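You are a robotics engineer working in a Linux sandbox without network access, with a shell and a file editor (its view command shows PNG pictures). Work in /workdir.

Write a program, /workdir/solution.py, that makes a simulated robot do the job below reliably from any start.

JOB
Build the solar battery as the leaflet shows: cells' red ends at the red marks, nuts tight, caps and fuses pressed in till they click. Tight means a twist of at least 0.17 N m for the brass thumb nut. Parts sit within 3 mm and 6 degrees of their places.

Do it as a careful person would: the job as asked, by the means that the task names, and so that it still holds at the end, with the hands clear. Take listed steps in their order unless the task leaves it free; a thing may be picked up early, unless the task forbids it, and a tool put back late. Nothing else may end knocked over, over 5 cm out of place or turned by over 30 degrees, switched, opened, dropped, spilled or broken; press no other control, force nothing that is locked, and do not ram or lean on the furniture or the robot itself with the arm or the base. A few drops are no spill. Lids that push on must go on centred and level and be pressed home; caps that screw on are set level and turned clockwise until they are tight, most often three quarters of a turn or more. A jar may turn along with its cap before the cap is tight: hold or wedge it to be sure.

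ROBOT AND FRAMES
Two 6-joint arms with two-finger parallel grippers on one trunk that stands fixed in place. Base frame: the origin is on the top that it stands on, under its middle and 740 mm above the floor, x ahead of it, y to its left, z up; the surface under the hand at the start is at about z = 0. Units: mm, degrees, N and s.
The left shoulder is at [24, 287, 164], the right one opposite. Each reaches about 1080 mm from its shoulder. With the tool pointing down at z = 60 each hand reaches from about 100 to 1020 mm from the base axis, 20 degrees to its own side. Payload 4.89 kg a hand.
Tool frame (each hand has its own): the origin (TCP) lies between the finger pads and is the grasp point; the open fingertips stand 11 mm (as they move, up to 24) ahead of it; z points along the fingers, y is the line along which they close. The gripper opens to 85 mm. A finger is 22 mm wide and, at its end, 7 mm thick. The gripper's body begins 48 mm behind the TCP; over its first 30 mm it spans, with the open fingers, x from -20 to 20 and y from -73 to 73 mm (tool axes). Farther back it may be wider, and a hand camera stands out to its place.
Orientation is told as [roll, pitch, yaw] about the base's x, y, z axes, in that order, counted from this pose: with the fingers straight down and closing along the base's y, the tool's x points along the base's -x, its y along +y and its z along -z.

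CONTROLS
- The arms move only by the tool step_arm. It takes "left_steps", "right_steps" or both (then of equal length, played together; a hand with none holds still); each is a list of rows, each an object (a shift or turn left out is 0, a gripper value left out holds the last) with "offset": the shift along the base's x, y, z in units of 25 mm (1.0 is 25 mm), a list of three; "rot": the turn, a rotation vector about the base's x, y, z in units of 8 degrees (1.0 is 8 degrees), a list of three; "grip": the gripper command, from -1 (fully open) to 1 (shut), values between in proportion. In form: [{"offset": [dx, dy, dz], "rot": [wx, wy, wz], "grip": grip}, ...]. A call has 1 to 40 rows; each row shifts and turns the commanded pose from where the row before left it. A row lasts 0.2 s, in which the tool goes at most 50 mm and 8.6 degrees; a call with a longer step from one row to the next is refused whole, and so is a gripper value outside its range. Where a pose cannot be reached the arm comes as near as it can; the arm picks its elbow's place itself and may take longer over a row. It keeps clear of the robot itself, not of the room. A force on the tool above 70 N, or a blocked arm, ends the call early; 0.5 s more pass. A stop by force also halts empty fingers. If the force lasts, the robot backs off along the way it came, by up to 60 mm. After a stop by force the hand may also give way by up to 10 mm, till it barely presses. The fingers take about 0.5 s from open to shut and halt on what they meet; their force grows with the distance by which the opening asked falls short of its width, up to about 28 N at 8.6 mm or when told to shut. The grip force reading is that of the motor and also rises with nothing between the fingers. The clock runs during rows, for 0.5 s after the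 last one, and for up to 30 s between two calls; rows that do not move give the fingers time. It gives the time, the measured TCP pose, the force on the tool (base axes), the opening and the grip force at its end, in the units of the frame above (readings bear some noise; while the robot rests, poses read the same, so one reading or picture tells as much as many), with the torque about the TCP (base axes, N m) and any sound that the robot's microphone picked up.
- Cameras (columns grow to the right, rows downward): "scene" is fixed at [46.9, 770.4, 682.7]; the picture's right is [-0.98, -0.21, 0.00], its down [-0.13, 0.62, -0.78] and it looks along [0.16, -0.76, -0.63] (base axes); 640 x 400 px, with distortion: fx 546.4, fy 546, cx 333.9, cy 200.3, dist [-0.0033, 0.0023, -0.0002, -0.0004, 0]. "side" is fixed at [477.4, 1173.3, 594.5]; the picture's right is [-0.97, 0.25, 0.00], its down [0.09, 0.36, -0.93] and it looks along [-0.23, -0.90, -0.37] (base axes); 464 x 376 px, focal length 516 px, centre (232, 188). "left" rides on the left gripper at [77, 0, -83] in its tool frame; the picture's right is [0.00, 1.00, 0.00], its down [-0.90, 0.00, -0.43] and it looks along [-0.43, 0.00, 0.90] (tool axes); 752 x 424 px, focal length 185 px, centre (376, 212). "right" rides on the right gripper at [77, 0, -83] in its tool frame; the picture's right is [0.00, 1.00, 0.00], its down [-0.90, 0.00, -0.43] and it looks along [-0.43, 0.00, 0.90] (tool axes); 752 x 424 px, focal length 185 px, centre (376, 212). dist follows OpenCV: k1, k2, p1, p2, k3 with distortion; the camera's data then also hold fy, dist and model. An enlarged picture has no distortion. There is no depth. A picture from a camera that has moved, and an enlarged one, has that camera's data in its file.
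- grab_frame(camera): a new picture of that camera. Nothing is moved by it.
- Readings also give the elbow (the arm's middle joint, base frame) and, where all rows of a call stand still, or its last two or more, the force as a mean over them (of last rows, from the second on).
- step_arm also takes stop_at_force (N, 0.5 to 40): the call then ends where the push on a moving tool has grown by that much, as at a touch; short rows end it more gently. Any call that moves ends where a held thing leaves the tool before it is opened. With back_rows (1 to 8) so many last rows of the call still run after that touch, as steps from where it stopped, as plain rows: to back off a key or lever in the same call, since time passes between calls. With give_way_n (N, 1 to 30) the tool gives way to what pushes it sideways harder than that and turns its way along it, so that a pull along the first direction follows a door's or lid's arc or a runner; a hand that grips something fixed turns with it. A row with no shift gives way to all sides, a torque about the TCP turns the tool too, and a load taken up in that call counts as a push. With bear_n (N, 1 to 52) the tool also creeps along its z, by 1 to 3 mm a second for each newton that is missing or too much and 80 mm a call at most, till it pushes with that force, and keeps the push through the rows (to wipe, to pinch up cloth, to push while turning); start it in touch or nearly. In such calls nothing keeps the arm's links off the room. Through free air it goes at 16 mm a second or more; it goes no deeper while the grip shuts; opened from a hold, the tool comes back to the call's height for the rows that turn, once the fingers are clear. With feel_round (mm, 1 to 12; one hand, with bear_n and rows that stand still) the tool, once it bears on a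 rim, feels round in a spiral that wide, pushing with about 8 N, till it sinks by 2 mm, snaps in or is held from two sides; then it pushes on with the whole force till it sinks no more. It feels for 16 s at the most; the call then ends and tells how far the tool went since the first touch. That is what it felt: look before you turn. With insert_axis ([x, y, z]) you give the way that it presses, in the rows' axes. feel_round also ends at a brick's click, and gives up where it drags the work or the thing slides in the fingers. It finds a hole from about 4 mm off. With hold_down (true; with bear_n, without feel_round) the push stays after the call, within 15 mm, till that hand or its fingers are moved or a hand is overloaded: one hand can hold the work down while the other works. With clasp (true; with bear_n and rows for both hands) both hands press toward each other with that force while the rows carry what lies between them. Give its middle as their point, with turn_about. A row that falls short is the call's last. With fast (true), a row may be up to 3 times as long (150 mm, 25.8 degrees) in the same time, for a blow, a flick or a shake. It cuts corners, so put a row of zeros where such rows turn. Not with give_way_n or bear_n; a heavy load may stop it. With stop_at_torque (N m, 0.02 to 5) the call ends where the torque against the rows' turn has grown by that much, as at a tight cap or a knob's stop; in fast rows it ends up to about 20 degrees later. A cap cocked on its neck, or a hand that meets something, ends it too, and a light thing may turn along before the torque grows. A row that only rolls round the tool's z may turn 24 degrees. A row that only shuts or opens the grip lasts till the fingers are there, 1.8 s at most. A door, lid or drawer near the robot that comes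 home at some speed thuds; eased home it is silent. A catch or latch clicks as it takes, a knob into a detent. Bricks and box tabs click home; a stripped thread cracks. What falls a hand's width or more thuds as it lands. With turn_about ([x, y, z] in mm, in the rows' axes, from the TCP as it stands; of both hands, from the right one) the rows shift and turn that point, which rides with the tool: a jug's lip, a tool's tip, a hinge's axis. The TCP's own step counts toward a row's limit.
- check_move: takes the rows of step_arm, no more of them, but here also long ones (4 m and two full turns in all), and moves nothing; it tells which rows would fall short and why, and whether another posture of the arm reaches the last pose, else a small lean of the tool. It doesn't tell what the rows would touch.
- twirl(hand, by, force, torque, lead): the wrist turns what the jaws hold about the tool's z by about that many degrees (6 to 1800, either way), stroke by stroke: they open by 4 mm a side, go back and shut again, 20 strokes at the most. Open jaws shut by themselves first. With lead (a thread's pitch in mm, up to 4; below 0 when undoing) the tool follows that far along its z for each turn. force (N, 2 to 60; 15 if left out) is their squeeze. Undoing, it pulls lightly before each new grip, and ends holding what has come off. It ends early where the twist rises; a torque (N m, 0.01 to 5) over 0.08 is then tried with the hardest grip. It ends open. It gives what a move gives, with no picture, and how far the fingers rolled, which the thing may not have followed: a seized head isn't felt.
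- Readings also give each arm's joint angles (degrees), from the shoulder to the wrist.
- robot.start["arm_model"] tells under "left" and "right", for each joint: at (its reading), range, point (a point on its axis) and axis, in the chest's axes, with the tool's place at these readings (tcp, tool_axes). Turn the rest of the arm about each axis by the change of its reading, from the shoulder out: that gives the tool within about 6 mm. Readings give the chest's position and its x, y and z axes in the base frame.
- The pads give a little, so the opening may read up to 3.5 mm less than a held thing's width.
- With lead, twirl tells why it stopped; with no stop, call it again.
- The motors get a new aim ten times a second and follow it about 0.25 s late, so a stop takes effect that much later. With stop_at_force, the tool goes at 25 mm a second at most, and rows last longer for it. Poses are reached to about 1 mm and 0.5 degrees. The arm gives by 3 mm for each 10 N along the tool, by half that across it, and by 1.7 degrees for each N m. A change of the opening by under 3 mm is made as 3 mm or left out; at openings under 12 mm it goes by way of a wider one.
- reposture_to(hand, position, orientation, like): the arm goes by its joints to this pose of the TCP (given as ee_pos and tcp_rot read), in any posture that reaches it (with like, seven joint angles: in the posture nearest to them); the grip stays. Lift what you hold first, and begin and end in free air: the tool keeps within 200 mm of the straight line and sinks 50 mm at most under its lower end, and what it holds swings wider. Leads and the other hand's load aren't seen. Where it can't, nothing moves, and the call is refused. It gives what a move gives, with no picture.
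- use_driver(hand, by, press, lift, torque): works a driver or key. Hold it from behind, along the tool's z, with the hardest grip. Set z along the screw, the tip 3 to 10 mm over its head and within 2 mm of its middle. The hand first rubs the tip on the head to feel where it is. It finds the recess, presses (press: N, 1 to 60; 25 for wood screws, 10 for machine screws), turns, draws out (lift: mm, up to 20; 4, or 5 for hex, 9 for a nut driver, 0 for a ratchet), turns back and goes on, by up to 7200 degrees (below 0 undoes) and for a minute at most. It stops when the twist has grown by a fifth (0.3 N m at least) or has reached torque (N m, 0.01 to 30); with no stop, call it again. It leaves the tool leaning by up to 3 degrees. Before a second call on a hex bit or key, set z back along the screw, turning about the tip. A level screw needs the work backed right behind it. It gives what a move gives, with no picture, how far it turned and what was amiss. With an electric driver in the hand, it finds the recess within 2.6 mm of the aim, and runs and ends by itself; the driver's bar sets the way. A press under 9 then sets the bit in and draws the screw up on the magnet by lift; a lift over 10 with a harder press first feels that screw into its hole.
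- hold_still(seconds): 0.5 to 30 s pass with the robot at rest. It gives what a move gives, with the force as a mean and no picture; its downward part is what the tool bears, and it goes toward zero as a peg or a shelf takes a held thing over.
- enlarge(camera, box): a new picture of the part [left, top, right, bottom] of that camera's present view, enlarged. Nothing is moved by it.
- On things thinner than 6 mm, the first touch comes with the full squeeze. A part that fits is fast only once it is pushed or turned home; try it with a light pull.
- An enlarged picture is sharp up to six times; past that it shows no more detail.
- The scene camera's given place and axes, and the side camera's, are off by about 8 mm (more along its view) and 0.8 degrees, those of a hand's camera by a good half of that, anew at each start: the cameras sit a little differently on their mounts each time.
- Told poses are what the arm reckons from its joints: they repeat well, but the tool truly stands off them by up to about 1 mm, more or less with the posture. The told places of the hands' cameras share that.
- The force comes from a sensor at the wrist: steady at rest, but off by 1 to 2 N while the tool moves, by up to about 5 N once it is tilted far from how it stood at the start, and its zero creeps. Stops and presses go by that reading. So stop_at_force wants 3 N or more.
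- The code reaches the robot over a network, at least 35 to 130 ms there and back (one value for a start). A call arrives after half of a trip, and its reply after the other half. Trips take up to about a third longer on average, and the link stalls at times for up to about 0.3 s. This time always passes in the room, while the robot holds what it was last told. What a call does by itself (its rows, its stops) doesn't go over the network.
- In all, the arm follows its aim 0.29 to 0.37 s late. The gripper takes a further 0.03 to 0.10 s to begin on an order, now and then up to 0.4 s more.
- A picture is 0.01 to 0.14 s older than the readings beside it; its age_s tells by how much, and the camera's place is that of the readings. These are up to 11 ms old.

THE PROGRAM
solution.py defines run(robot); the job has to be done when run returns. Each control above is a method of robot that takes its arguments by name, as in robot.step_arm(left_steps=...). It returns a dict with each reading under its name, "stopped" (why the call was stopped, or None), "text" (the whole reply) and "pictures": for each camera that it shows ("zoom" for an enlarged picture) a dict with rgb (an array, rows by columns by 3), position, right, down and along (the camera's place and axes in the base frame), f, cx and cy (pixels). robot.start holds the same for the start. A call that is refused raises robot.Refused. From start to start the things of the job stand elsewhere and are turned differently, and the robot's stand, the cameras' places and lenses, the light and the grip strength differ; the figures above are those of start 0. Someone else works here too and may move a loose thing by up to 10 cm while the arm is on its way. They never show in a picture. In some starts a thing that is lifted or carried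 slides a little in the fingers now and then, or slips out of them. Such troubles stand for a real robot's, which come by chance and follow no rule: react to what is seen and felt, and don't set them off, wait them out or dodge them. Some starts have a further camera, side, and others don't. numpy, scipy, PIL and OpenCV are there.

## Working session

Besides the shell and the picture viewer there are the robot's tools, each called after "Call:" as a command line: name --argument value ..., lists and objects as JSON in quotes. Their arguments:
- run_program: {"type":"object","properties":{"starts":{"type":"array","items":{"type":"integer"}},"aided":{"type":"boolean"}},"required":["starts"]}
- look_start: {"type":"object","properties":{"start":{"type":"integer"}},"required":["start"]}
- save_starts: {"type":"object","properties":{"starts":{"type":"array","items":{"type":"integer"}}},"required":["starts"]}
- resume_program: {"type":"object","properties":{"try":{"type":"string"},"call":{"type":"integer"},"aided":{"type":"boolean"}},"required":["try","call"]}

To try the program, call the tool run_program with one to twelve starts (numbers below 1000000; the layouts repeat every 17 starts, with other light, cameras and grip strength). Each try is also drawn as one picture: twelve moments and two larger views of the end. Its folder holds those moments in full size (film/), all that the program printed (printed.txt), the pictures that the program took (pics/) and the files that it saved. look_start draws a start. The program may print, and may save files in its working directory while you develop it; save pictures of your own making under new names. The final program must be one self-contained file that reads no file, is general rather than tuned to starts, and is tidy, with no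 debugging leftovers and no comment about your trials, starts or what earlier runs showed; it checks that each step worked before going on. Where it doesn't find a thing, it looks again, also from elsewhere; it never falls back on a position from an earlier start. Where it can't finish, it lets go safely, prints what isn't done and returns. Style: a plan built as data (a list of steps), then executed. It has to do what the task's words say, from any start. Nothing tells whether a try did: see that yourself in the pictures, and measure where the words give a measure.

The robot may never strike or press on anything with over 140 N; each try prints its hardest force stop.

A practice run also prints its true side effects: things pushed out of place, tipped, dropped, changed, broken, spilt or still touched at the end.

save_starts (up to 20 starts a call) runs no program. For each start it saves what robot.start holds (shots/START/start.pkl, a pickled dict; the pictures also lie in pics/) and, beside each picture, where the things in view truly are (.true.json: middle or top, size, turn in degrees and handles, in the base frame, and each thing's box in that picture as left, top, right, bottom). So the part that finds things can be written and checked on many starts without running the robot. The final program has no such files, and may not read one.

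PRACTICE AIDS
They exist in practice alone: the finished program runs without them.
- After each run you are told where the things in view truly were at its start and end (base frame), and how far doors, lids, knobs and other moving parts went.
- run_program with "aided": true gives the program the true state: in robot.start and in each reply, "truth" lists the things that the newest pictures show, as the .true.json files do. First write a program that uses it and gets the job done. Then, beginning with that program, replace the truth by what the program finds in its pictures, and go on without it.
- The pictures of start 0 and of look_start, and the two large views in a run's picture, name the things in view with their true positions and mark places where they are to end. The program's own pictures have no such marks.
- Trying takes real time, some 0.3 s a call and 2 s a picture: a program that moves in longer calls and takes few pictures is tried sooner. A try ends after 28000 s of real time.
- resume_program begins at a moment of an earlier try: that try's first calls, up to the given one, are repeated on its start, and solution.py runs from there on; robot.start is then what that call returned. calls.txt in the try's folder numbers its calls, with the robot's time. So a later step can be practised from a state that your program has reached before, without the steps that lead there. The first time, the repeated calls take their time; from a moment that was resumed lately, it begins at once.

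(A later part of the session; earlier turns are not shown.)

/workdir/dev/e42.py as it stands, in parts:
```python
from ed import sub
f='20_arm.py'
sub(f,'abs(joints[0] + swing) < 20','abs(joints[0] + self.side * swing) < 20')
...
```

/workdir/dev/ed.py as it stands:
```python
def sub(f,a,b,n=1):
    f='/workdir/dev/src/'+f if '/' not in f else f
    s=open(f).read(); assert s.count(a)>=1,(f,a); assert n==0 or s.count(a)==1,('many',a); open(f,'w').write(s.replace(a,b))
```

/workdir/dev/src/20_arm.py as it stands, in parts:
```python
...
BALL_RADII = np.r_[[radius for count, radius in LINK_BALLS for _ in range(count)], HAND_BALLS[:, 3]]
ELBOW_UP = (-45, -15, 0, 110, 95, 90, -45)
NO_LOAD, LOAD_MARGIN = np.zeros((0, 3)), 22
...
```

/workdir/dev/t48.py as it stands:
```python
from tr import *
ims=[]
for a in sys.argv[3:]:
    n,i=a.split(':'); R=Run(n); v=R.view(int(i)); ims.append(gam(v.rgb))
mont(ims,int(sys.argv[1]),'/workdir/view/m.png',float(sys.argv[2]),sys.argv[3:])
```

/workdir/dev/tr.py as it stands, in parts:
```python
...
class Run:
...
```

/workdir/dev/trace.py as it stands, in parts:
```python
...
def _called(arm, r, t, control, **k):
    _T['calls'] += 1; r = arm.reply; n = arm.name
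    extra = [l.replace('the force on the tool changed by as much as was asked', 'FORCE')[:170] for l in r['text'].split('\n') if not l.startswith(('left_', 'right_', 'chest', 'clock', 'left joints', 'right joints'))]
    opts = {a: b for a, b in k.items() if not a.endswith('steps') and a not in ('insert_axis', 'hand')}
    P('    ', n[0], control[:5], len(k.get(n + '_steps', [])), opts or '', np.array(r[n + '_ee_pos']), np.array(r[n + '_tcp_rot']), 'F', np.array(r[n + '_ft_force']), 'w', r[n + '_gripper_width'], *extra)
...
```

Call:
run_program --starts '[188]' --aided false

```text
start 188: the program ran to its end; ended at 222 s after 129 calls; force stops 1, the hardest at 90 N; side effects: none; picture: runs/036_start188/film.png
truly, at the start (base frame, mm): battery base middle [373.0, 371.0, 51.0], turned 156.0 degrees; blue battery cell middle [450.0, 725.0, 52.0], turned -90.0 degrees; blue battery cell middle [450.0, 645.0, 52.0], turned -90.0 degrees; blue battery cell middle [454.0, 551.0, 52.0], turned -104.0 degrees; red busbar middle [325.0, 615.0, 11.0], turned 0.0 degrees; orange busbar middle [325.0, 735.0, 11.0], turned 0.0 degrees; orange busbar middle [306.0, 543.0, 11.0], turned 26.0 degrees; black busbar middle [325.0, 675.0, 11.0], turned 0.0 degrees; white clamp bar middle [365.0, 85.0, 11.0], turned 0.0 degrees; clear terminal guard middle [365.0, -25.0, 41.0], turned 0.0 degrees; brass thumb nut middle [64.0, 706.0, 9.0], turned 64.0 degrees; brass thumb nut middle [140.0, 698.0, 9.0], turned 36.0 degrees; brass thumb nut middle [255.0, 596.0, 15.0], turned -18.0 degrees; brass thumb nut middle [152.0, 550.0, 9.0], turned 17.0 degrees; brass thumb nut middle [154.0, 166.0, 9.0], turned -50.0 degrees; brass thumb nut middle [292.0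, 140.0, 15.0], turned 90.0 degrees
truly, at the end (base frame, mm): battery base middle [373.0, 371.0, 51.0], turned 156.0 degrees; blue battery cell middle [450.0, 725.0, 52.0], turned -90.0 degrees; blue battery cell middle [373.0, 370.0, 55.0], turned -24.0 degrees; blue battery cell middle [420.0, 349.0, 55.0], turned 156.0 degrees; red busbar middle [325.0, 615.0, 11.0], turned 0.0 degrees; orange busbar middle [325.0, 735.0, 11.0], turned 0.0 degrees; orange busbar middle [306.0, 543.0, 11.0], turned 26.0 degrees; black busbar middle [325.0, 675.0, 11.0], turned 0.0 degrees; white clamp bar middle [365.0, 85.0, 11.0], turned 0.0 degrees; clear terminal guard middle [365.0, -25.0, 41.0], turned 0.0 degrees; brass thumb nut middle [64.0, 706.0, 9.0], turned 64.0 degrees; brass thumb nut middle [140.0, 698.0, 9.0], turned 36.0 degrees; brass thumb nut middle [255.0, 596.0, 15.0], turned -18.0 degrees; brass thumb nut middle [152.0, 550.0, 9.0], turned 17.0 degrees; brass thumb nut middle [154.0, 166.0, 9.0], turned -50.0 degrees; brass thumb nut middle [292.0, 140.0, 15.0], turned 90.0 degrees
first cell: stopped (left hand): the force on the tool passed its limit at 90 N (the readings are from after the stop); the commanded pose is now the measured one
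first cell: the left hand was stopped on its way
first cell: the left hand was stopped on its way
first cell: the left hand was stopped on its way
first cell: the left hand was stopped on its way
first cell: the left hand was stopped on its way
first cell: the left hand was stopped on its way
The battery is built.
[c129] real 299 cpu 36 MB 137 robot 222.00
```

```bash
cd /workdir; head -30 runs/036_start188/trace.txt | cut -c1-330; ls runs | tail -3
```

```text
[c0 v0] == first cell
[c1 v0]      l repos 0 {'position': [np.float64(34.53694083149696), np.float64(829.8875245368248), np.float64(423.9968762186292)], 'orientation': [np.float64(-0.06266241733128998), np.float64(-0.0010859358138941887), np.float64(0.010008598752278094)], 'like': [np.float64(105.5), np.float64(-73.83333333333333), np.float64(0.0), n
[c2 v0]      l repos 0 {'position': [np.float64(-122.77056972276154), np.float64(589.7109398811004), np.float64(507.644277214055)], 'orientation': [np.float64(-0.04881601513776797), np.float64(-0.043523344224458034), np.float64(0.010025936089973448)], 'like': [np.float64(75.4), np.float64(-62.06666666666666), np.float64(0.0), np
[c3 v0]      l repos 0 {'position': [np.float64(-53.28229747198526), np.float64(343.8733296281139), np.float64(529.7872996103201)], 'orientation': [np.float64(-0.01983467524250029), np.float64(-0.06577157354706326), np.float64(0.010010348197673343)], 'like': [np.float64(45.3), np.float64(-50.3), np.float64(0.0), np.float64(81.2)
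[c4 v0]      l repos 0 {'position': [np.float64(165.03193287011402), np.float64(252.59117913737225), np.float64(494.28595955114133)], 'orientation': [np.float64(0.00892024761752102), np.float64(-0.06612398261136071), np.float64(0.00998106252421693)], 'like': [np.float64(15.200000000000003), np.float64(-38.53333333333333), np.flo
[c5 v0]      l repos 0 {'position': [np.float64(369.48984880695673), np.float64(363.7475783983531), np.float64(411.835009210844)], 'orientation': [np.float64(0.025319210284309335), np.float64(-0.05198418101911166), np.float64(0.009962160505822546)], 'like': [np.float64(-14.900000000000006), np.float64(-26.766666666666666), np.fl
[c5 v0]   ! survey stopped (left hand): the force on the tool passed its limit at 90 N (the readings are from after the stop); the commanded pose is now the measured one
[c5 v0]   ! attempt stopped (left hand): the force on the tool passed its limit at 90 N (the readings are from after the stop); the commanded pose is now the measured one
[c5 v0] == first cell
[c7 v0]      r step_ 12  [460.,-286.9,270.9] [0.2,-0.1,0.] F [-0.2,0.3,0.1] w 85.10 the left wrist leant on something, up to 10 N stops so far: 1, the hardest at 90 N
[c9 v0]      l step_ 12  [342.,334.9,429.7] [-0.4,0.4,-0.1] F [0.1,-0.5,-0.3] w 85.10 the left wrist leant on something, up to 31 N stops so far: 2, the hardest at 90 N stopped in row 2 (left hand): the arm was blocked; the commanded pose is now the measured one
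[c9 v0]   ! survey the left hand was stopped on its way
[c9 v0]   ! attempt the left hand was stopped on its way
[c9 v0] == first cell
[c11 v0]      l step_ 12  [343.4,340.7,428.6] [-0.2,0.1,0.] F [-0.1,-0.1,-0.2] w 85.10 the left wrist leant on something, up to 48 N hardest press of base, trunk or arm so far: 39 N stops so far: 3, the hardest at 90 N stopped in row 2 (left hand): the arm was blocked; the commanded pose is now the measured one
[c11 v0]   ! survey the left hand was stopped on its way
[c11 v0]   ! attempt the left hand was stopped on its way
[c11 v0] == first cell
[c13 v0]      l step_ 12  [344.1,344.7,428.7] [0.,0.,-0.5] F [0.1,-0.2,-0.5] w 85.10 the left wrist leant on something, up to 49 N hardest press of base, trunk or arm so far: 39 N stops so far: 4, the hardest at 90 N stopped in row 2 (left hand): the arm was blocked; the commanded pose is now the measured one
[c13 v0]   ! survey the left hand was stopped on its way
[c13 v0]   ! attempt the left hand was stopped on its way
[c13 v0] == first cell
[c15 v0]      l step_ 12  [344.3,347.,428.9] [0.1,0.,-0.4] F [0.1,-0.6,-0.2] w 85.10 the left wrist leant on something, up to 57 N hardest press of base, trunk or arm so far: 39 N stops so far: 5, the hardest at 90 N stopped in row 2 (left hand): the arm was blocked; the commanded pose is now the measured one
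[c15 v0]   ! survey the left hand was stopped on its way
[c15 v0]   ! attempt the left hand was stopped on its way
[c15 v0] == first cell
[c17 v0]      l step_ 12  [345.1,349.4,428.9] [0.1,-0.1,-0.3] F [0.,-0.4,-0.2] w 85.10 the left wrist leant on something, up to 30 N hardest press of base, trunk or arm so far: 39 N stops so far: 6, the hardest at 90 N stopped in row 2 (left hand): the arm was blocked; the commanded pose is now the measured one
[c17 v0]   ! survey the left hand was stopped on its way
[c17 v0]   ! attempt the left hand was stopped on its way
[c17 v0] == first cell
034_start194
034_start195
036_start188
```

View /workdir/runs/036_start188/film.png

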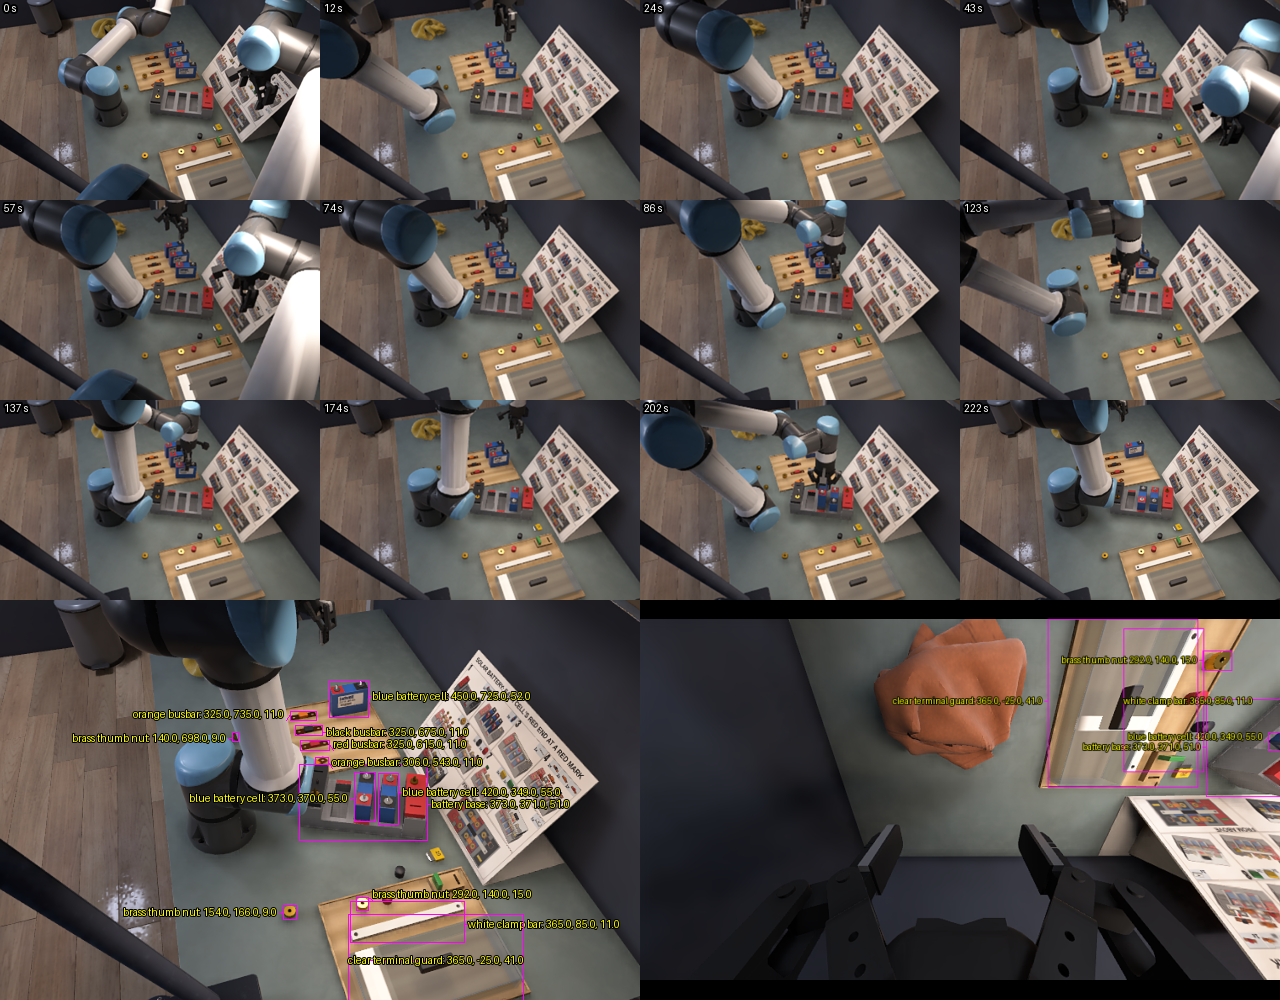

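```bash
cd /workdir/dev; PYTHONPATH=. python3 - <<'E'
from ed import sub
sub('20_arm.py','ELBOW_UP = (-45, -15, 0, 110, 95, 90, -45)','ELBOW_UP = (-45, -35, 0, 125, 90, 90, -45)')
E
sed -i "s/not in ('insert_axis', 'hand')/not in ('insert_axis', 'hand', 'position', 'orientation', 'like')/" trace.py; ./mk.sh '[0]'
```

```text
(no output)
```

Call:
run_program --starts '[188]' --aided false

```text
start 188: the program ran to its end; ended at 163 s after 91 calls; force stops 0; side effects: none; picture: runs/037_start188/film.png
truly, at the start (base frame, mm): battery base middle [373.0, 371.0, 51.0], turned 156.0 degrees; blue battery cell middle [450.0, 725.0, 52.0], turned -90.0 degrees; blue battery cell middle [450.0, 645.0, 52.0], turned -90.0 degrees; blue battery cell middle [454.0, 551.0, 52.0], turned -104.0 degrees; red busbar middle [325.0, 615.0, 11.0], turned 0.0 degrees; orange busbar middle [325.0, 735.0, 11.0], turned 0.0 degrees; orange busbar middle [306.0, 543.0, 11.0], turned 26.0 degrees; black busbar middle [325.0, 675.0, 11.0], turned 0.0 degrees; white clamp bar middle [365.0, 85.0, 11.0], turned 0.0 degrees; clear terminal guard middle [365.0, -25.0, 41.0], turned 0.0 degrees; brass thumb nut middle [64.0, 706.0, 9.0], turned 64.0 degrees; brass thumb nut middle [140.0, 698.0, 9.0], turned 36.0 degrees; brass thumb nut middle [255.0, 596.0, 15.0], turned -18.0 degrees; brass thumb nut middle [152.0, 550.0, 9.0], turned 17.0 degrees; brass thumb nut middle [154.0, 166.0, 9.0], turned -50.0 degrees; brass thumb nut middle [292.0, 140.0, 15.0], turned 90.0 degrees
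truly, at the end (base frame, mm): battery base middle [373.0, 371.0, 51.0], turned 156.0 degrees; blue battery cell middle [450.0, 725.0, 52.0], turned -90.0 degrees; blue battery cell middle [420.0, 349.0, 55.0], turned 156.0 degrees; blue battery cell middle [454.0, 551.0, 52.0], turned -104.0 degrees; red busbar middle [325.0, 615.0, 11.0], turned 0.0 degrees; orange busbar middle [325.0, 735.0, 11.0], turned 0.0 degrees; orange busbar middle [306.0, 543.0, 11.0], turned 26.0 degrees; black busbar middle [325.0, 675.0, 11.0], turned 0.0 degrees; white clamp bar middle [365.0, 85.0, 11.0], turned 0.0 degrees; clear terminal guard middle [365.0, -25.0, 41.0], turned 0.0 degrees; brass thumb nut middle [64.0, 706.0, 9.0], turned 64.0 degrees; brass thumb nut middle [140.0, 698.0, 9.0], turned 36.0 degrees; brass thumb nut middle [255.0, 596.0, 15.0], turned -18.0 degrees; brass thumb nut middle [152.0, 550.0, 9.0], turned 17.0 degrees; brass thumb nut middle [154.0, 166.0, 9.0], turned -50.0 degrees; brass thumb nut middle [292.0, 140.0, 15.0], turned 90.0 degrees
The battery is built.
[c91] real 219 cpu 19 MB 137 robot 162.80
```

```bash
cd /workdir; d=$(ls -d runs/*_start188 | tail -1); echo $d; head -12 $d/trace.txt | cut -c1-200; grep -c leant $d/trace.txt; echo; grep -l "leant\|hardest press" runs/03[04]_*/trace.txt
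```

```text
runs/037_start188
[c0 v0] == first cell
[c1 v0]      l repos 0  [36.5,840.8,399.4] [0.2,-0.2,0.1] F [-0.2,0.2,-0.5] w 85.10
[c2 v0]      l repos 0  [-131.4,619.8,464.6] [0.2,0.,0.1] F [0.2,0.2,-0.5] w 85.10
[c3 v0]      l repos 0  [-92.9,384.5,477.2] [0.2,0.1,0.] F [-0.2,0.4,-0.7] w 85.10
[c4 v0]      l repos 0  [83.8,274.4,441.9] [0.,0.3,0.] F [0.,0.,-0.3] w 85.10
[c5 v0]      l repos 0  [263.5,336.,368.2] [-0.1,0.2,0.] F [0.,-0.7,-0.3] w 85.10
[c6 v0]      l repos 0  [329.4,500.4,270.] [-0.2,0.,0.] F [0.1,-0.8,-0.3] w 85.10
[c8 v0]      r step_ 12  [459.9,-286.4,271.] [0.2,-0.1,0.] F [-0.1,0.1,0.1] w 85.10
[c10 v0]      l step_ 12  [340.6,680.9,335.1] [0.2,10.,0.] F [-0.8,-0.6,0.3] w 85.10
[c13 v1]      l step_ 12  [440.2,679.6,334.8] [0.2,0.1,0.] F [-0.4,-0.1,-0.3] w 85.10
[c16 v2]      l step_ 12  [339.6,449.7,334.6] [0.3,9.8,0.1] F [-0.2,0.,0.1] w 85.10
[c19 v3]      l step_ 12  [440.6,449.4,335.1] [-0.1,0.,0.2] F [-0.2,-0.8,-0.3] w 85.10
0

runs/034_start188/trace.txt
runs/034_start192/trace.txt
```

```bash
cd /workdir; grep -n -m1 "leant\|hardest press" runs/034_start192/trace.txt | cut -c1-250; grep -c leant runs/034_start192/trace.txt; n=$(grep -n -m1 "leant\|hardest press" runs/034_start192/trace.txt | cut -d: -f1); sed -n "$((n-8)),$((n+6))p" runs/034_start192/trace.txt | cut -c1-220; grep leant runs/034_start192/trace.txt | cut -c1-200; tail -3 runs/034_start192/trace.txt | cut -c1-200
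```

```text
619:[c783 v162]      l step_ 37 {'stop_at_force': 10} [460.,163.2,141.1] [0.1,45.2,-0.4] F [4.3,0.1,0.9] w 28.80 the left wrist leant on something, up to 8 N
1
[c772 v161]   choose left cost 6.22  lean 44.99 45.00 open 44.00 to [436.8,163.6,84.3] cpu1.9
[c774 v161]      r step_ 12  [474.2,-504.2,270.5] [-0.4,-0.1,-15.] F [-1.2,0.6,-0.1] w 32.80
[c776 v161]      l step_ 12  [210.2,43.,156.7] [0.2,-45.,59.8] F [2.3,1.6,-1.7] w 44.00
[c777 v161]      l step_ 22 {'stop_at_force': 8} [209.7,42.8,48.5] [0.2,-44.9,59.9] F [1.6,1.4,-0.4] w 44.00
[c779 v162]      l step_ 5 {'stop_at_force': 6} [210.1,42.5,28.2] [0.,-43.9,60.1] F [1.4,1.5,-1.5] w 44.00
[c780 v162]      l step_ 1  [210.1,42.5,28.3] [0.,-43.8,60.1] F [1.5,1.3,-0.7] w 28.80
[c780 v162]   picked green fuse(220.2,60.1,5.1 t89 y-30 q0.87) w 28.80
[c781 v162]      l step_ 2  [209.8,43.2,58.4] [0.,-43.8,60.1] F [1.6,1.,-1.6] w 28.80
[c783 v162]      l step_ 37 {'stop_at_force': 10} [460.,163.2,141.1] [0.1,45.2,-0.4] F [4.3,0.1,0.9] w 28.80 the left wrist leant on something, up to 8 N
[c784 v163]   line_up base [0.2,-0.4,-0.8,0.,0.,0.1] 0.69 inhand [0.3,-0.,-0.,-0.,-0.2,0.] 0.63 tool [460.,163.1,109.3]
[c785 v163]      l step_ 4 {'stop_at_force': 10} [459.8,163.5,126.2] [0.1,45.2,-0.4] F [4.,-0.2,1.5] w 28.80
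[c786 v163]      l step_ 1  [459.9,162.4,125.4] [0.1,45.2,-0.4] F [4.3,-0.7,1.4] w 28.80
[c787 v163]      l step_ 12 {'stop_at_force': 4} [460.1,162.9,116.8] [0.1,45.4,-0.5] F [4.1,0.1,-0.2] w 28.80 stopped in row 9 (left hand): FORCE; the commanded pose now lies on the row's line, as far along as the tool g
[c788 v163]      l step_ 10 {'bear_n': 15, 'give_way_n': 3} [460.7,162.9,110.6] [-0.1,46.4,-0.7] F [3.6,0.4,12.9] w 28.80 heard: snap
[c789 v163]      l step_ 1  [460.7,163.,110.6] [-0.2,46.4,-0.7] F [4.2,-0.5,2.] w 32.80
[c783 v162]      l step_ 37 {'stop_at_force': 10} [460.,163.2,141.1] [0.1,45.2,-0.4] F [4.3,0.1,0.9] w 28.80 the left wrist leant on something, up to 8 N
[c880 v180] attempt done True cpu2
[c882 v180]      r step_ 24  [388.5,-558.6,269.3] [0.,0.2,-22.6] F [-1.2,1.2,-0.2] w 84.80
[c882 v180] real 5626 cpu 200 MB 208 robot 2750.10
```

```bash
cd /workdir; for a in "184:met something on its way down" "187:met something on its way" "195:met something on its way" "195:get hold of the clamp" "195:shut on nothing" "193:get hold"; do s=${a%%:*}; p=${a#*:}; n=$(grep -n -m1 "$p" runs/034_start$s/trace.txt | cut -d: -f1); echo "--- $s $p"; sed -n "$((n-7)),$((n))p" runs/034_start$s/trace.txt | cut -c1-175; done
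```

```text
--- 184 met something on its way down
[c523 v108]      l step_ 1  [424.4,68.,124.6] [0.8,81.7,91.2] F [-1.5,1.8,11.9] w 22.10
[c524 v108]      l step_ 13 {'stop_at_force': 4} [424.4,68.2,124.6] [0.6,81.6,90.9] F [0.,3.5,-2.] w 22.10 stopped in row 2 (left hand): FORCE; the commanded pose now lies on 
[c525 v108]      l step_ 1  [424.2,68.5,128.2] [0.9,81.7,91.2] F [0.2,3.6,-3.4] w 22.10
[c526 v108]      l step_ 3  [424.,67.6,171.4] [0.6,81.6,90.9] F [0.3,3.6,-3.1] w 22.10
[c528 v108]      l step_ 39 {'stop_at_force': 10} [422.7,66.4,173.5] [-2.1,84.1,88.1] F [0.1,3.9,-3.2] w 22.10
[c529 v109]   line_up base [0.7,0.2,0.3,-0.1,0.,-0.4] 0.74 inhand [-0.,0.,0.,0.,-0.3,0.] 0.76 tool [424.1,65.8,107.8]
[c530 v109]      l step_ 11 {'stop_at_force': 10} [423.7,65.8,134.] [3.5,84.5,93.1] F [1.7,14.8,-9.2] w 22.10 stopped in row 10 (left hand): FORCE; the commanded pose now lies
[c530 v109]   ! attempt the left hand met something on its way down
--- 187 met something on its way
[c805 v166]      r step_ 12  [365.,-424.6,158.] [0.,0.2,0.3] F [1.2,0.2,0.] w 32.00
[c806 v166]      r step_ 10 {'stop_at_force': 8} [365.7,-424.1,109.9] [0.,0.2,0.3] F [1.3,0.1,-0.4] w 32.00
[c808 v167]      r step_ 6 {'stop_at_force': 6} [366.1,-424.4,80.] [0.,0.2,0.3] F [0.6,0.3,-0.4] w 32.00
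[c809 v167]      r step_ 1  [366.1,-424.3,80.2] [0.,0.1,-0.1] F [1.2,0.6,-0.7] w 16.00
[c809 v167]   picked guard(366.2,-424.3,37.8 t0 y-0 q0.84) w 16.00
[c810 v167]      r step_ 2  [365.6,-424.2,107.2] [0.,0.2,-0.2] F [1.,0.5,-2.9] w 16.00
[c812 v167]      r step_ 40 {'stop_at_force': 10} [90.6,-126.4,107.9] [-0.4,-0.2,81.2] F [2.9,-0.6,-2.2] w 16.30 stopped in row 33 (right hand): FORCE; the commanded pose now 
[c812 v167]   ! line_up the right hand met something on its way
--- 195 met something on its way
[c86 v26]      l step_ 12  [450.1,244.6,147.6] [-0.2,0.,0.1] F [0.5,-0.1,-0.1] w 50.50
[c87 v26]      l step_ 3 {'stop_at_force': 8} [450.1,244.8,132.1] [-0.2,0.,0.1] F [0.1,-0.4,0.] w 50.50
[c89 v27]      l step_ 9 {'stop_at_force': 6} [450.2,244.5,89.6] [0.2,0.4,0.1] F [0.4,-0.1,0.1] w 50.50
[c90 v27]      l step_ 1  [450.,244.4,89.8] [0.2,0.3,0.1] F [0.5,-0.1,0.1] w 34.00
[c90 v27]   picked cell(449.7,244.5,50.9 t0 y-90 q0.87) w 34.00
[c91 v27]      l step_ 2  [449.8,245.1,114.6] [0.2,0.4,0.1] F [0.4,0.1,-6.] w 34.00
[c93 v27]      l step_ 37 {'stop_at_force': 10} [449.4,149.6,114.6] [0.5,0.2,0.] F [0.4,-0.3,-5.7] w 34.00 stopped in row 7 (left hand): FORCE; the commanded pose now lies on 
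[c93 v27]   ! line_up the left hand met something on its way
--- 195 get hold of the clamp
[c268 v65]   inspect clamp bar(402.6,-320.0,12.4 t0 y6 q0.73) -> clamp bar(402.3,-320.0,14.4 t5 y6 q0.98) cpu1.6
[c268 v65]   choose right cost 3.95  lean 4.92 0.02 open 26.00 to [343.,-84.6,84.1] cpu0.2
[c270 v65]      r step_ 12  [452.8,-313.3,149.] [-4.5,1.5,5.8] F [-0.2,0.1,0.5] w 25.50
[c271 v65]      r step_ 18 {'stop_at_force': 8} [452.6,-313.2,63.9] [-4.4,1.4,5.8] F [-0.4,0.,1.1] w 25.50
[c273 v66]      r step_ 6 {'stop_at_force': 6} [452.1,-313.6,37.4] [-4.4,1.4,5.8] F [-0.3,0.6,0.9] w 25.50
[c274 v66]      r step_ 1  [452.3,-313.5,39.2] [-4.5,1.,5.8] F [-1.1,1.1,8.3] w 0.00
[c275 v66]      r step_ 1  [452.3,-313.5,39.2] [-4.5,0.9,5.8] F [-0.2,0.3,0.6] w 26.00
[c275 v66]   ! pick the jaws didn't get hold of the clamp bar
--- 195 shut on nothing
[c658 v133]      r step_ 10 {'stop_at_force': 4} [298.9,-118.1,124.3] [-0.1,-30.3,141.5] F [-0.4,0.1,2.5] w 23.50 stopped in row 6 (right hand): FORCE; the commanded pose now 
[c659 v133]      r step_ 10 {'bear_n': 15, 'give_way_n': 3} [299.1,-118.2,124.1] [-0.2,-30.7,141.6] F [-3.6,-0.3,15.9] w 23.20
[c660 v133]      r step_ 1  [298.2,-117.3,126.9] [-0.1,-30.1,141.1] F [3.3,-0.6,-12.2] w 22.00
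[c661 v133]      r step_ 1  [298.2,-117.7,125.7] [-0.2,-30.1,141.2] F [0.1,0.3,2.2] w 28.50
[c662 v133]      r step_ 2  [298.5,-117.5,171.1] [-0.1,-30.5,141.] F [-0.4,-0.2,1.4] w 28.50
[c664 v133]      r step_ 12  [287.3,-109.6,164.3] [-0.1,-0.1,165.2] F [-0.2,-0.2,1.1] w 34.50
[c665 v133]      r step_ 6 {'stop_at_force': 6} [287.5,-109.2,135.4] [-0.1,-0.1,165.2] F [-0.9,-0.5,1.2] w 34.50
[c666 v133]      r twirl 0 {'by': 1080, 'force': 25, 'torque': 0.25, 'lead': 1.0} [287.3,-109.,138.2] [0.6,0.2,167.7] F [-0.8,0.2,1.8] w 0.00 fingers rolled: 39.0 strokes: 1 s
--- 193 get hold
[c525 v107]   inspect thumb nut(231.9,390.1,7.5 t0 y-7 q0.79) -> thumb nut(231.6,390.0,9.4 t0 y-1 q0.84) cpu1.6
[c525 v107]   choose left cost 3.22  lean 15.00 15.00 open 39.20 to [274.7,-125.1,90.] cpu0.4
[c527 v107]      l step_ 24  [238.,387.8,156.1] [0.1,-14.8,163.5] F [0.6,-0.2,-0.4] w 39.20
[c528 v107]      l step_ 20 {'stop_at_force': 8} [238.,388.3,58.] [0.1,-14.9,163.4] F [0.1,0.,-0.3] w 38.90
[c530 v108]      l step_ 5 {'stop_at_force': 6} [237.9,388.7,38.6] [3.3,-14.6,159.5] F [-0.1,0.2,-0.3] w 38.90
[c531 v108]      l step_ 1  [238.6,388.6,39.7] [3.2,-14.6,159.5] F [0.9,0.3,1.] w 0.00 stopped in row 1 (left hand): the held thing left the tool; the commanded pose is now th
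[c532 v108]      l step_ 1  [238.6,388.6,39.7] [3.3,-14.6,159.5] F [0.5,0.1,-0.5] w 38.90
[c532 v108]   ! pick the jaws didn't get hold of the thumb nut
```

```bash
cd /workdir; n=$(grep -n -m1 "met something on its way down" runs/034_start184/trace.txt | cut -d: -f1); sed -n "$((n-24)),$((n-7))p" runs/034_start184/trace.txt | cut -c1-165; echo; sed -n "$((n+1)),$((n+30))p" runs/034_start184/trace.txt | grep -v "step_" | cut -c1-165; echo; grep -A22 -m1 "survey cpu" runs/034_start195/trace.txt | cut -c1-100 | grep "survey\|cell"; cd dev; python3 - <<'E'
from tr import *
R=Run('034_start187')
print([(i,np.round(v['tool'][:3,3])) for i,v in enumerate(R.V[:12]) if v['by']=='sweep'])
E
python3 t48.py 2 0.8 034_start187:8 034_start187:4 034_start192:4 034_start192:8
```

```text
[c504 v103]      l step_ 12  [324.1,37.6,168.3] [0.,0.1,-120.1] F [-1.1,0.2,0.2] w 85.10
[c505 v104]   check [-0.4,0.5,0.2,-0.,-0.,-0.] 0.74 base [-0.7,-0.3,-0.2,0.,-0.1,0.1] 0.71
[c505 v104] attempt done True cpu3
[c505 v104] == nut 6
[c507 v104]      l step_ 36  [162.1,262.6,186.3] [-0.2,-20.1,120.2] F [-1.7,0.3,0.9] w 85.10
[c510 v105]      l step_ 12  [418.7,173.9,186.2] [-0.1,-20.3,120.1] F [-2.3,0.1,0.8] w 85.10
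[c511 v106]   inspect thumb nut(167.9,415.4,7.6 t0 y10 q0.58) -> thumb nut(168.5,414.4,9.0 t0 y5 q0.66) cpu7.4
[c511 v106]   choose left cost 6.62  lean 45.02 45.00 open 39.20 to [423.1,37.7,89.9] cpu3.2
[c513 v106]      l step_ 24  [187.1,406.5,155.] [-0.2,44.9,-24.9] F [-1.3,1.2,1.1] w 39.30
[c514 v106]      l step_ 20 {'stop_at_force': 8} [187.1,406.7,57.1] [-0.1,45.,-24.7] F [-2.1,1.6,2.1] w 39.30
[c516 v107]      l step_ 7 {'stop_at_force': 6} [186.5,407.5,27.1] [0.,45.,-24.7] F [-2.,1.2,1.6] w 39.30
[c517 v107]      l step_ 1  [186.5,407.6,27.1] [0.,45.,-24.7] F [-1.9,1.7,1.5] w 22.40
[c517 v107]   picked thumb nut(168.2,416.0,9.4 t0 y5 q0.91) w 22.40
[c518 v107]      l step_ 2  [186.1,407.4,55.9] [0.3,44.7,-24.6] F [-0.5,2.2,-2.1] w 22.10
[c520 v107]      l step_ 38 {'stop_at_force': 10} [422.9,57.5,144.3] [-0.2,45.3,90.2] F [1.1,2.3,-1.4] w 22.10
[c521 v108]   line_up base [0.6,-0.2,0.2,0.,0.1,-0.1] 0.73 inhand [-9.9,-0.1,-3.2,-0.,-39.1,-0.] 0.76 tool [423.6,65.6,107.6]
[c522 v108]      l step_ 5 {'stop_at_force': 10} [423.4,65.7,124.7] [-1.3,79.4,88.8] F [0.6,4.6,-2.9] w 22.10 stopped in row 5 (left hand): FORCE; the commanded pose
[c523 v108]      l step_ 1  [424.4,68.,124.6] [0.8,81.7,91.2] F [-1.5,1.8,11.9] w 22.10

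[c530 v109] == nut 6
[c551 v113]   inspect thumb nut(168.4,415.4,41.7 t0 y5 q0.76) -> thumb nut(179.3,410.5,7.9 t0 y-32 q0.84) cpu6.7
[c551 v113]   choose left cost 4.39  lean 45.00 45.04 open 39.20 to [424.1,37.5,90.4] cpu0.3
[c557 v114]   picked thumb nut(179.2,410.7,8.1 t0 y-32 q0.91) w 22.10
[c561 v115]   line_up base [0.,-1.4,-0.6,0.1,0.1,-0.1] 0.69 inhand [0.6,-0.1,0.1,-0.,-0.2,-0.] 0.56 tool [432.1,49.7,117.3]

[c78 v24] survey cpu45 base(342.9,-84.3,50.7 t0 y171 q0.00) back 540.00 3 
   cell(449.8,244.8,51.3 t0 y-90 q0.71)
   cell(425.8,407.0,44.5 t0 y98 q0.60)
[c84 v26]   inspect cell(449.8,244.8,51.3 t0 y-90 q0.71) -> cell(449.8,244.9,51.0 t0 y-90 q0.74) cpu
[(0, array([340., 398., 334.])), (1, array([440., 399., 334.])), (2, array([340., 191., 334.])), (3, array([440., 191., 334.])), (4, array([340., -18., 334.])), (5, array([440., -18., 335.])), (6, array([ 340., -436.,  335.])), (7, array([ 440., -435.,  334.])), (8, array([ 340., -227.,  334.])), (9, array([ 439., -227.,  334.])), (10, array([339., -18., 335.])), (11, array([439., -18., 334.]))]
```

View /workdir/view/m.png

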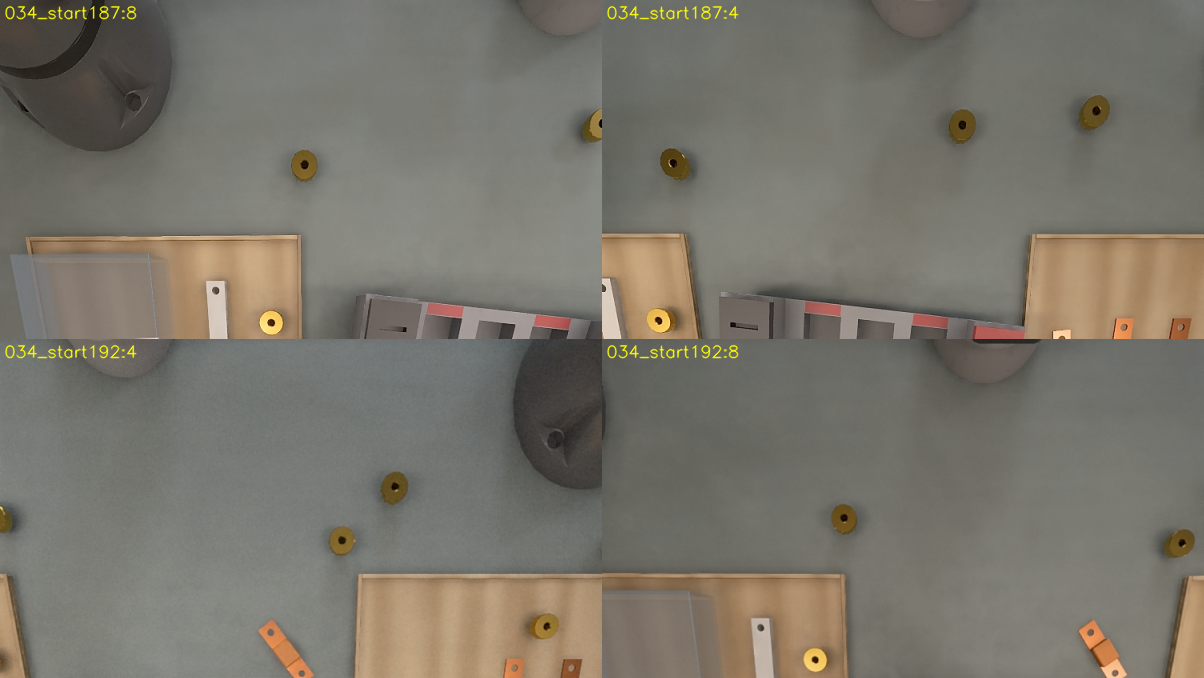

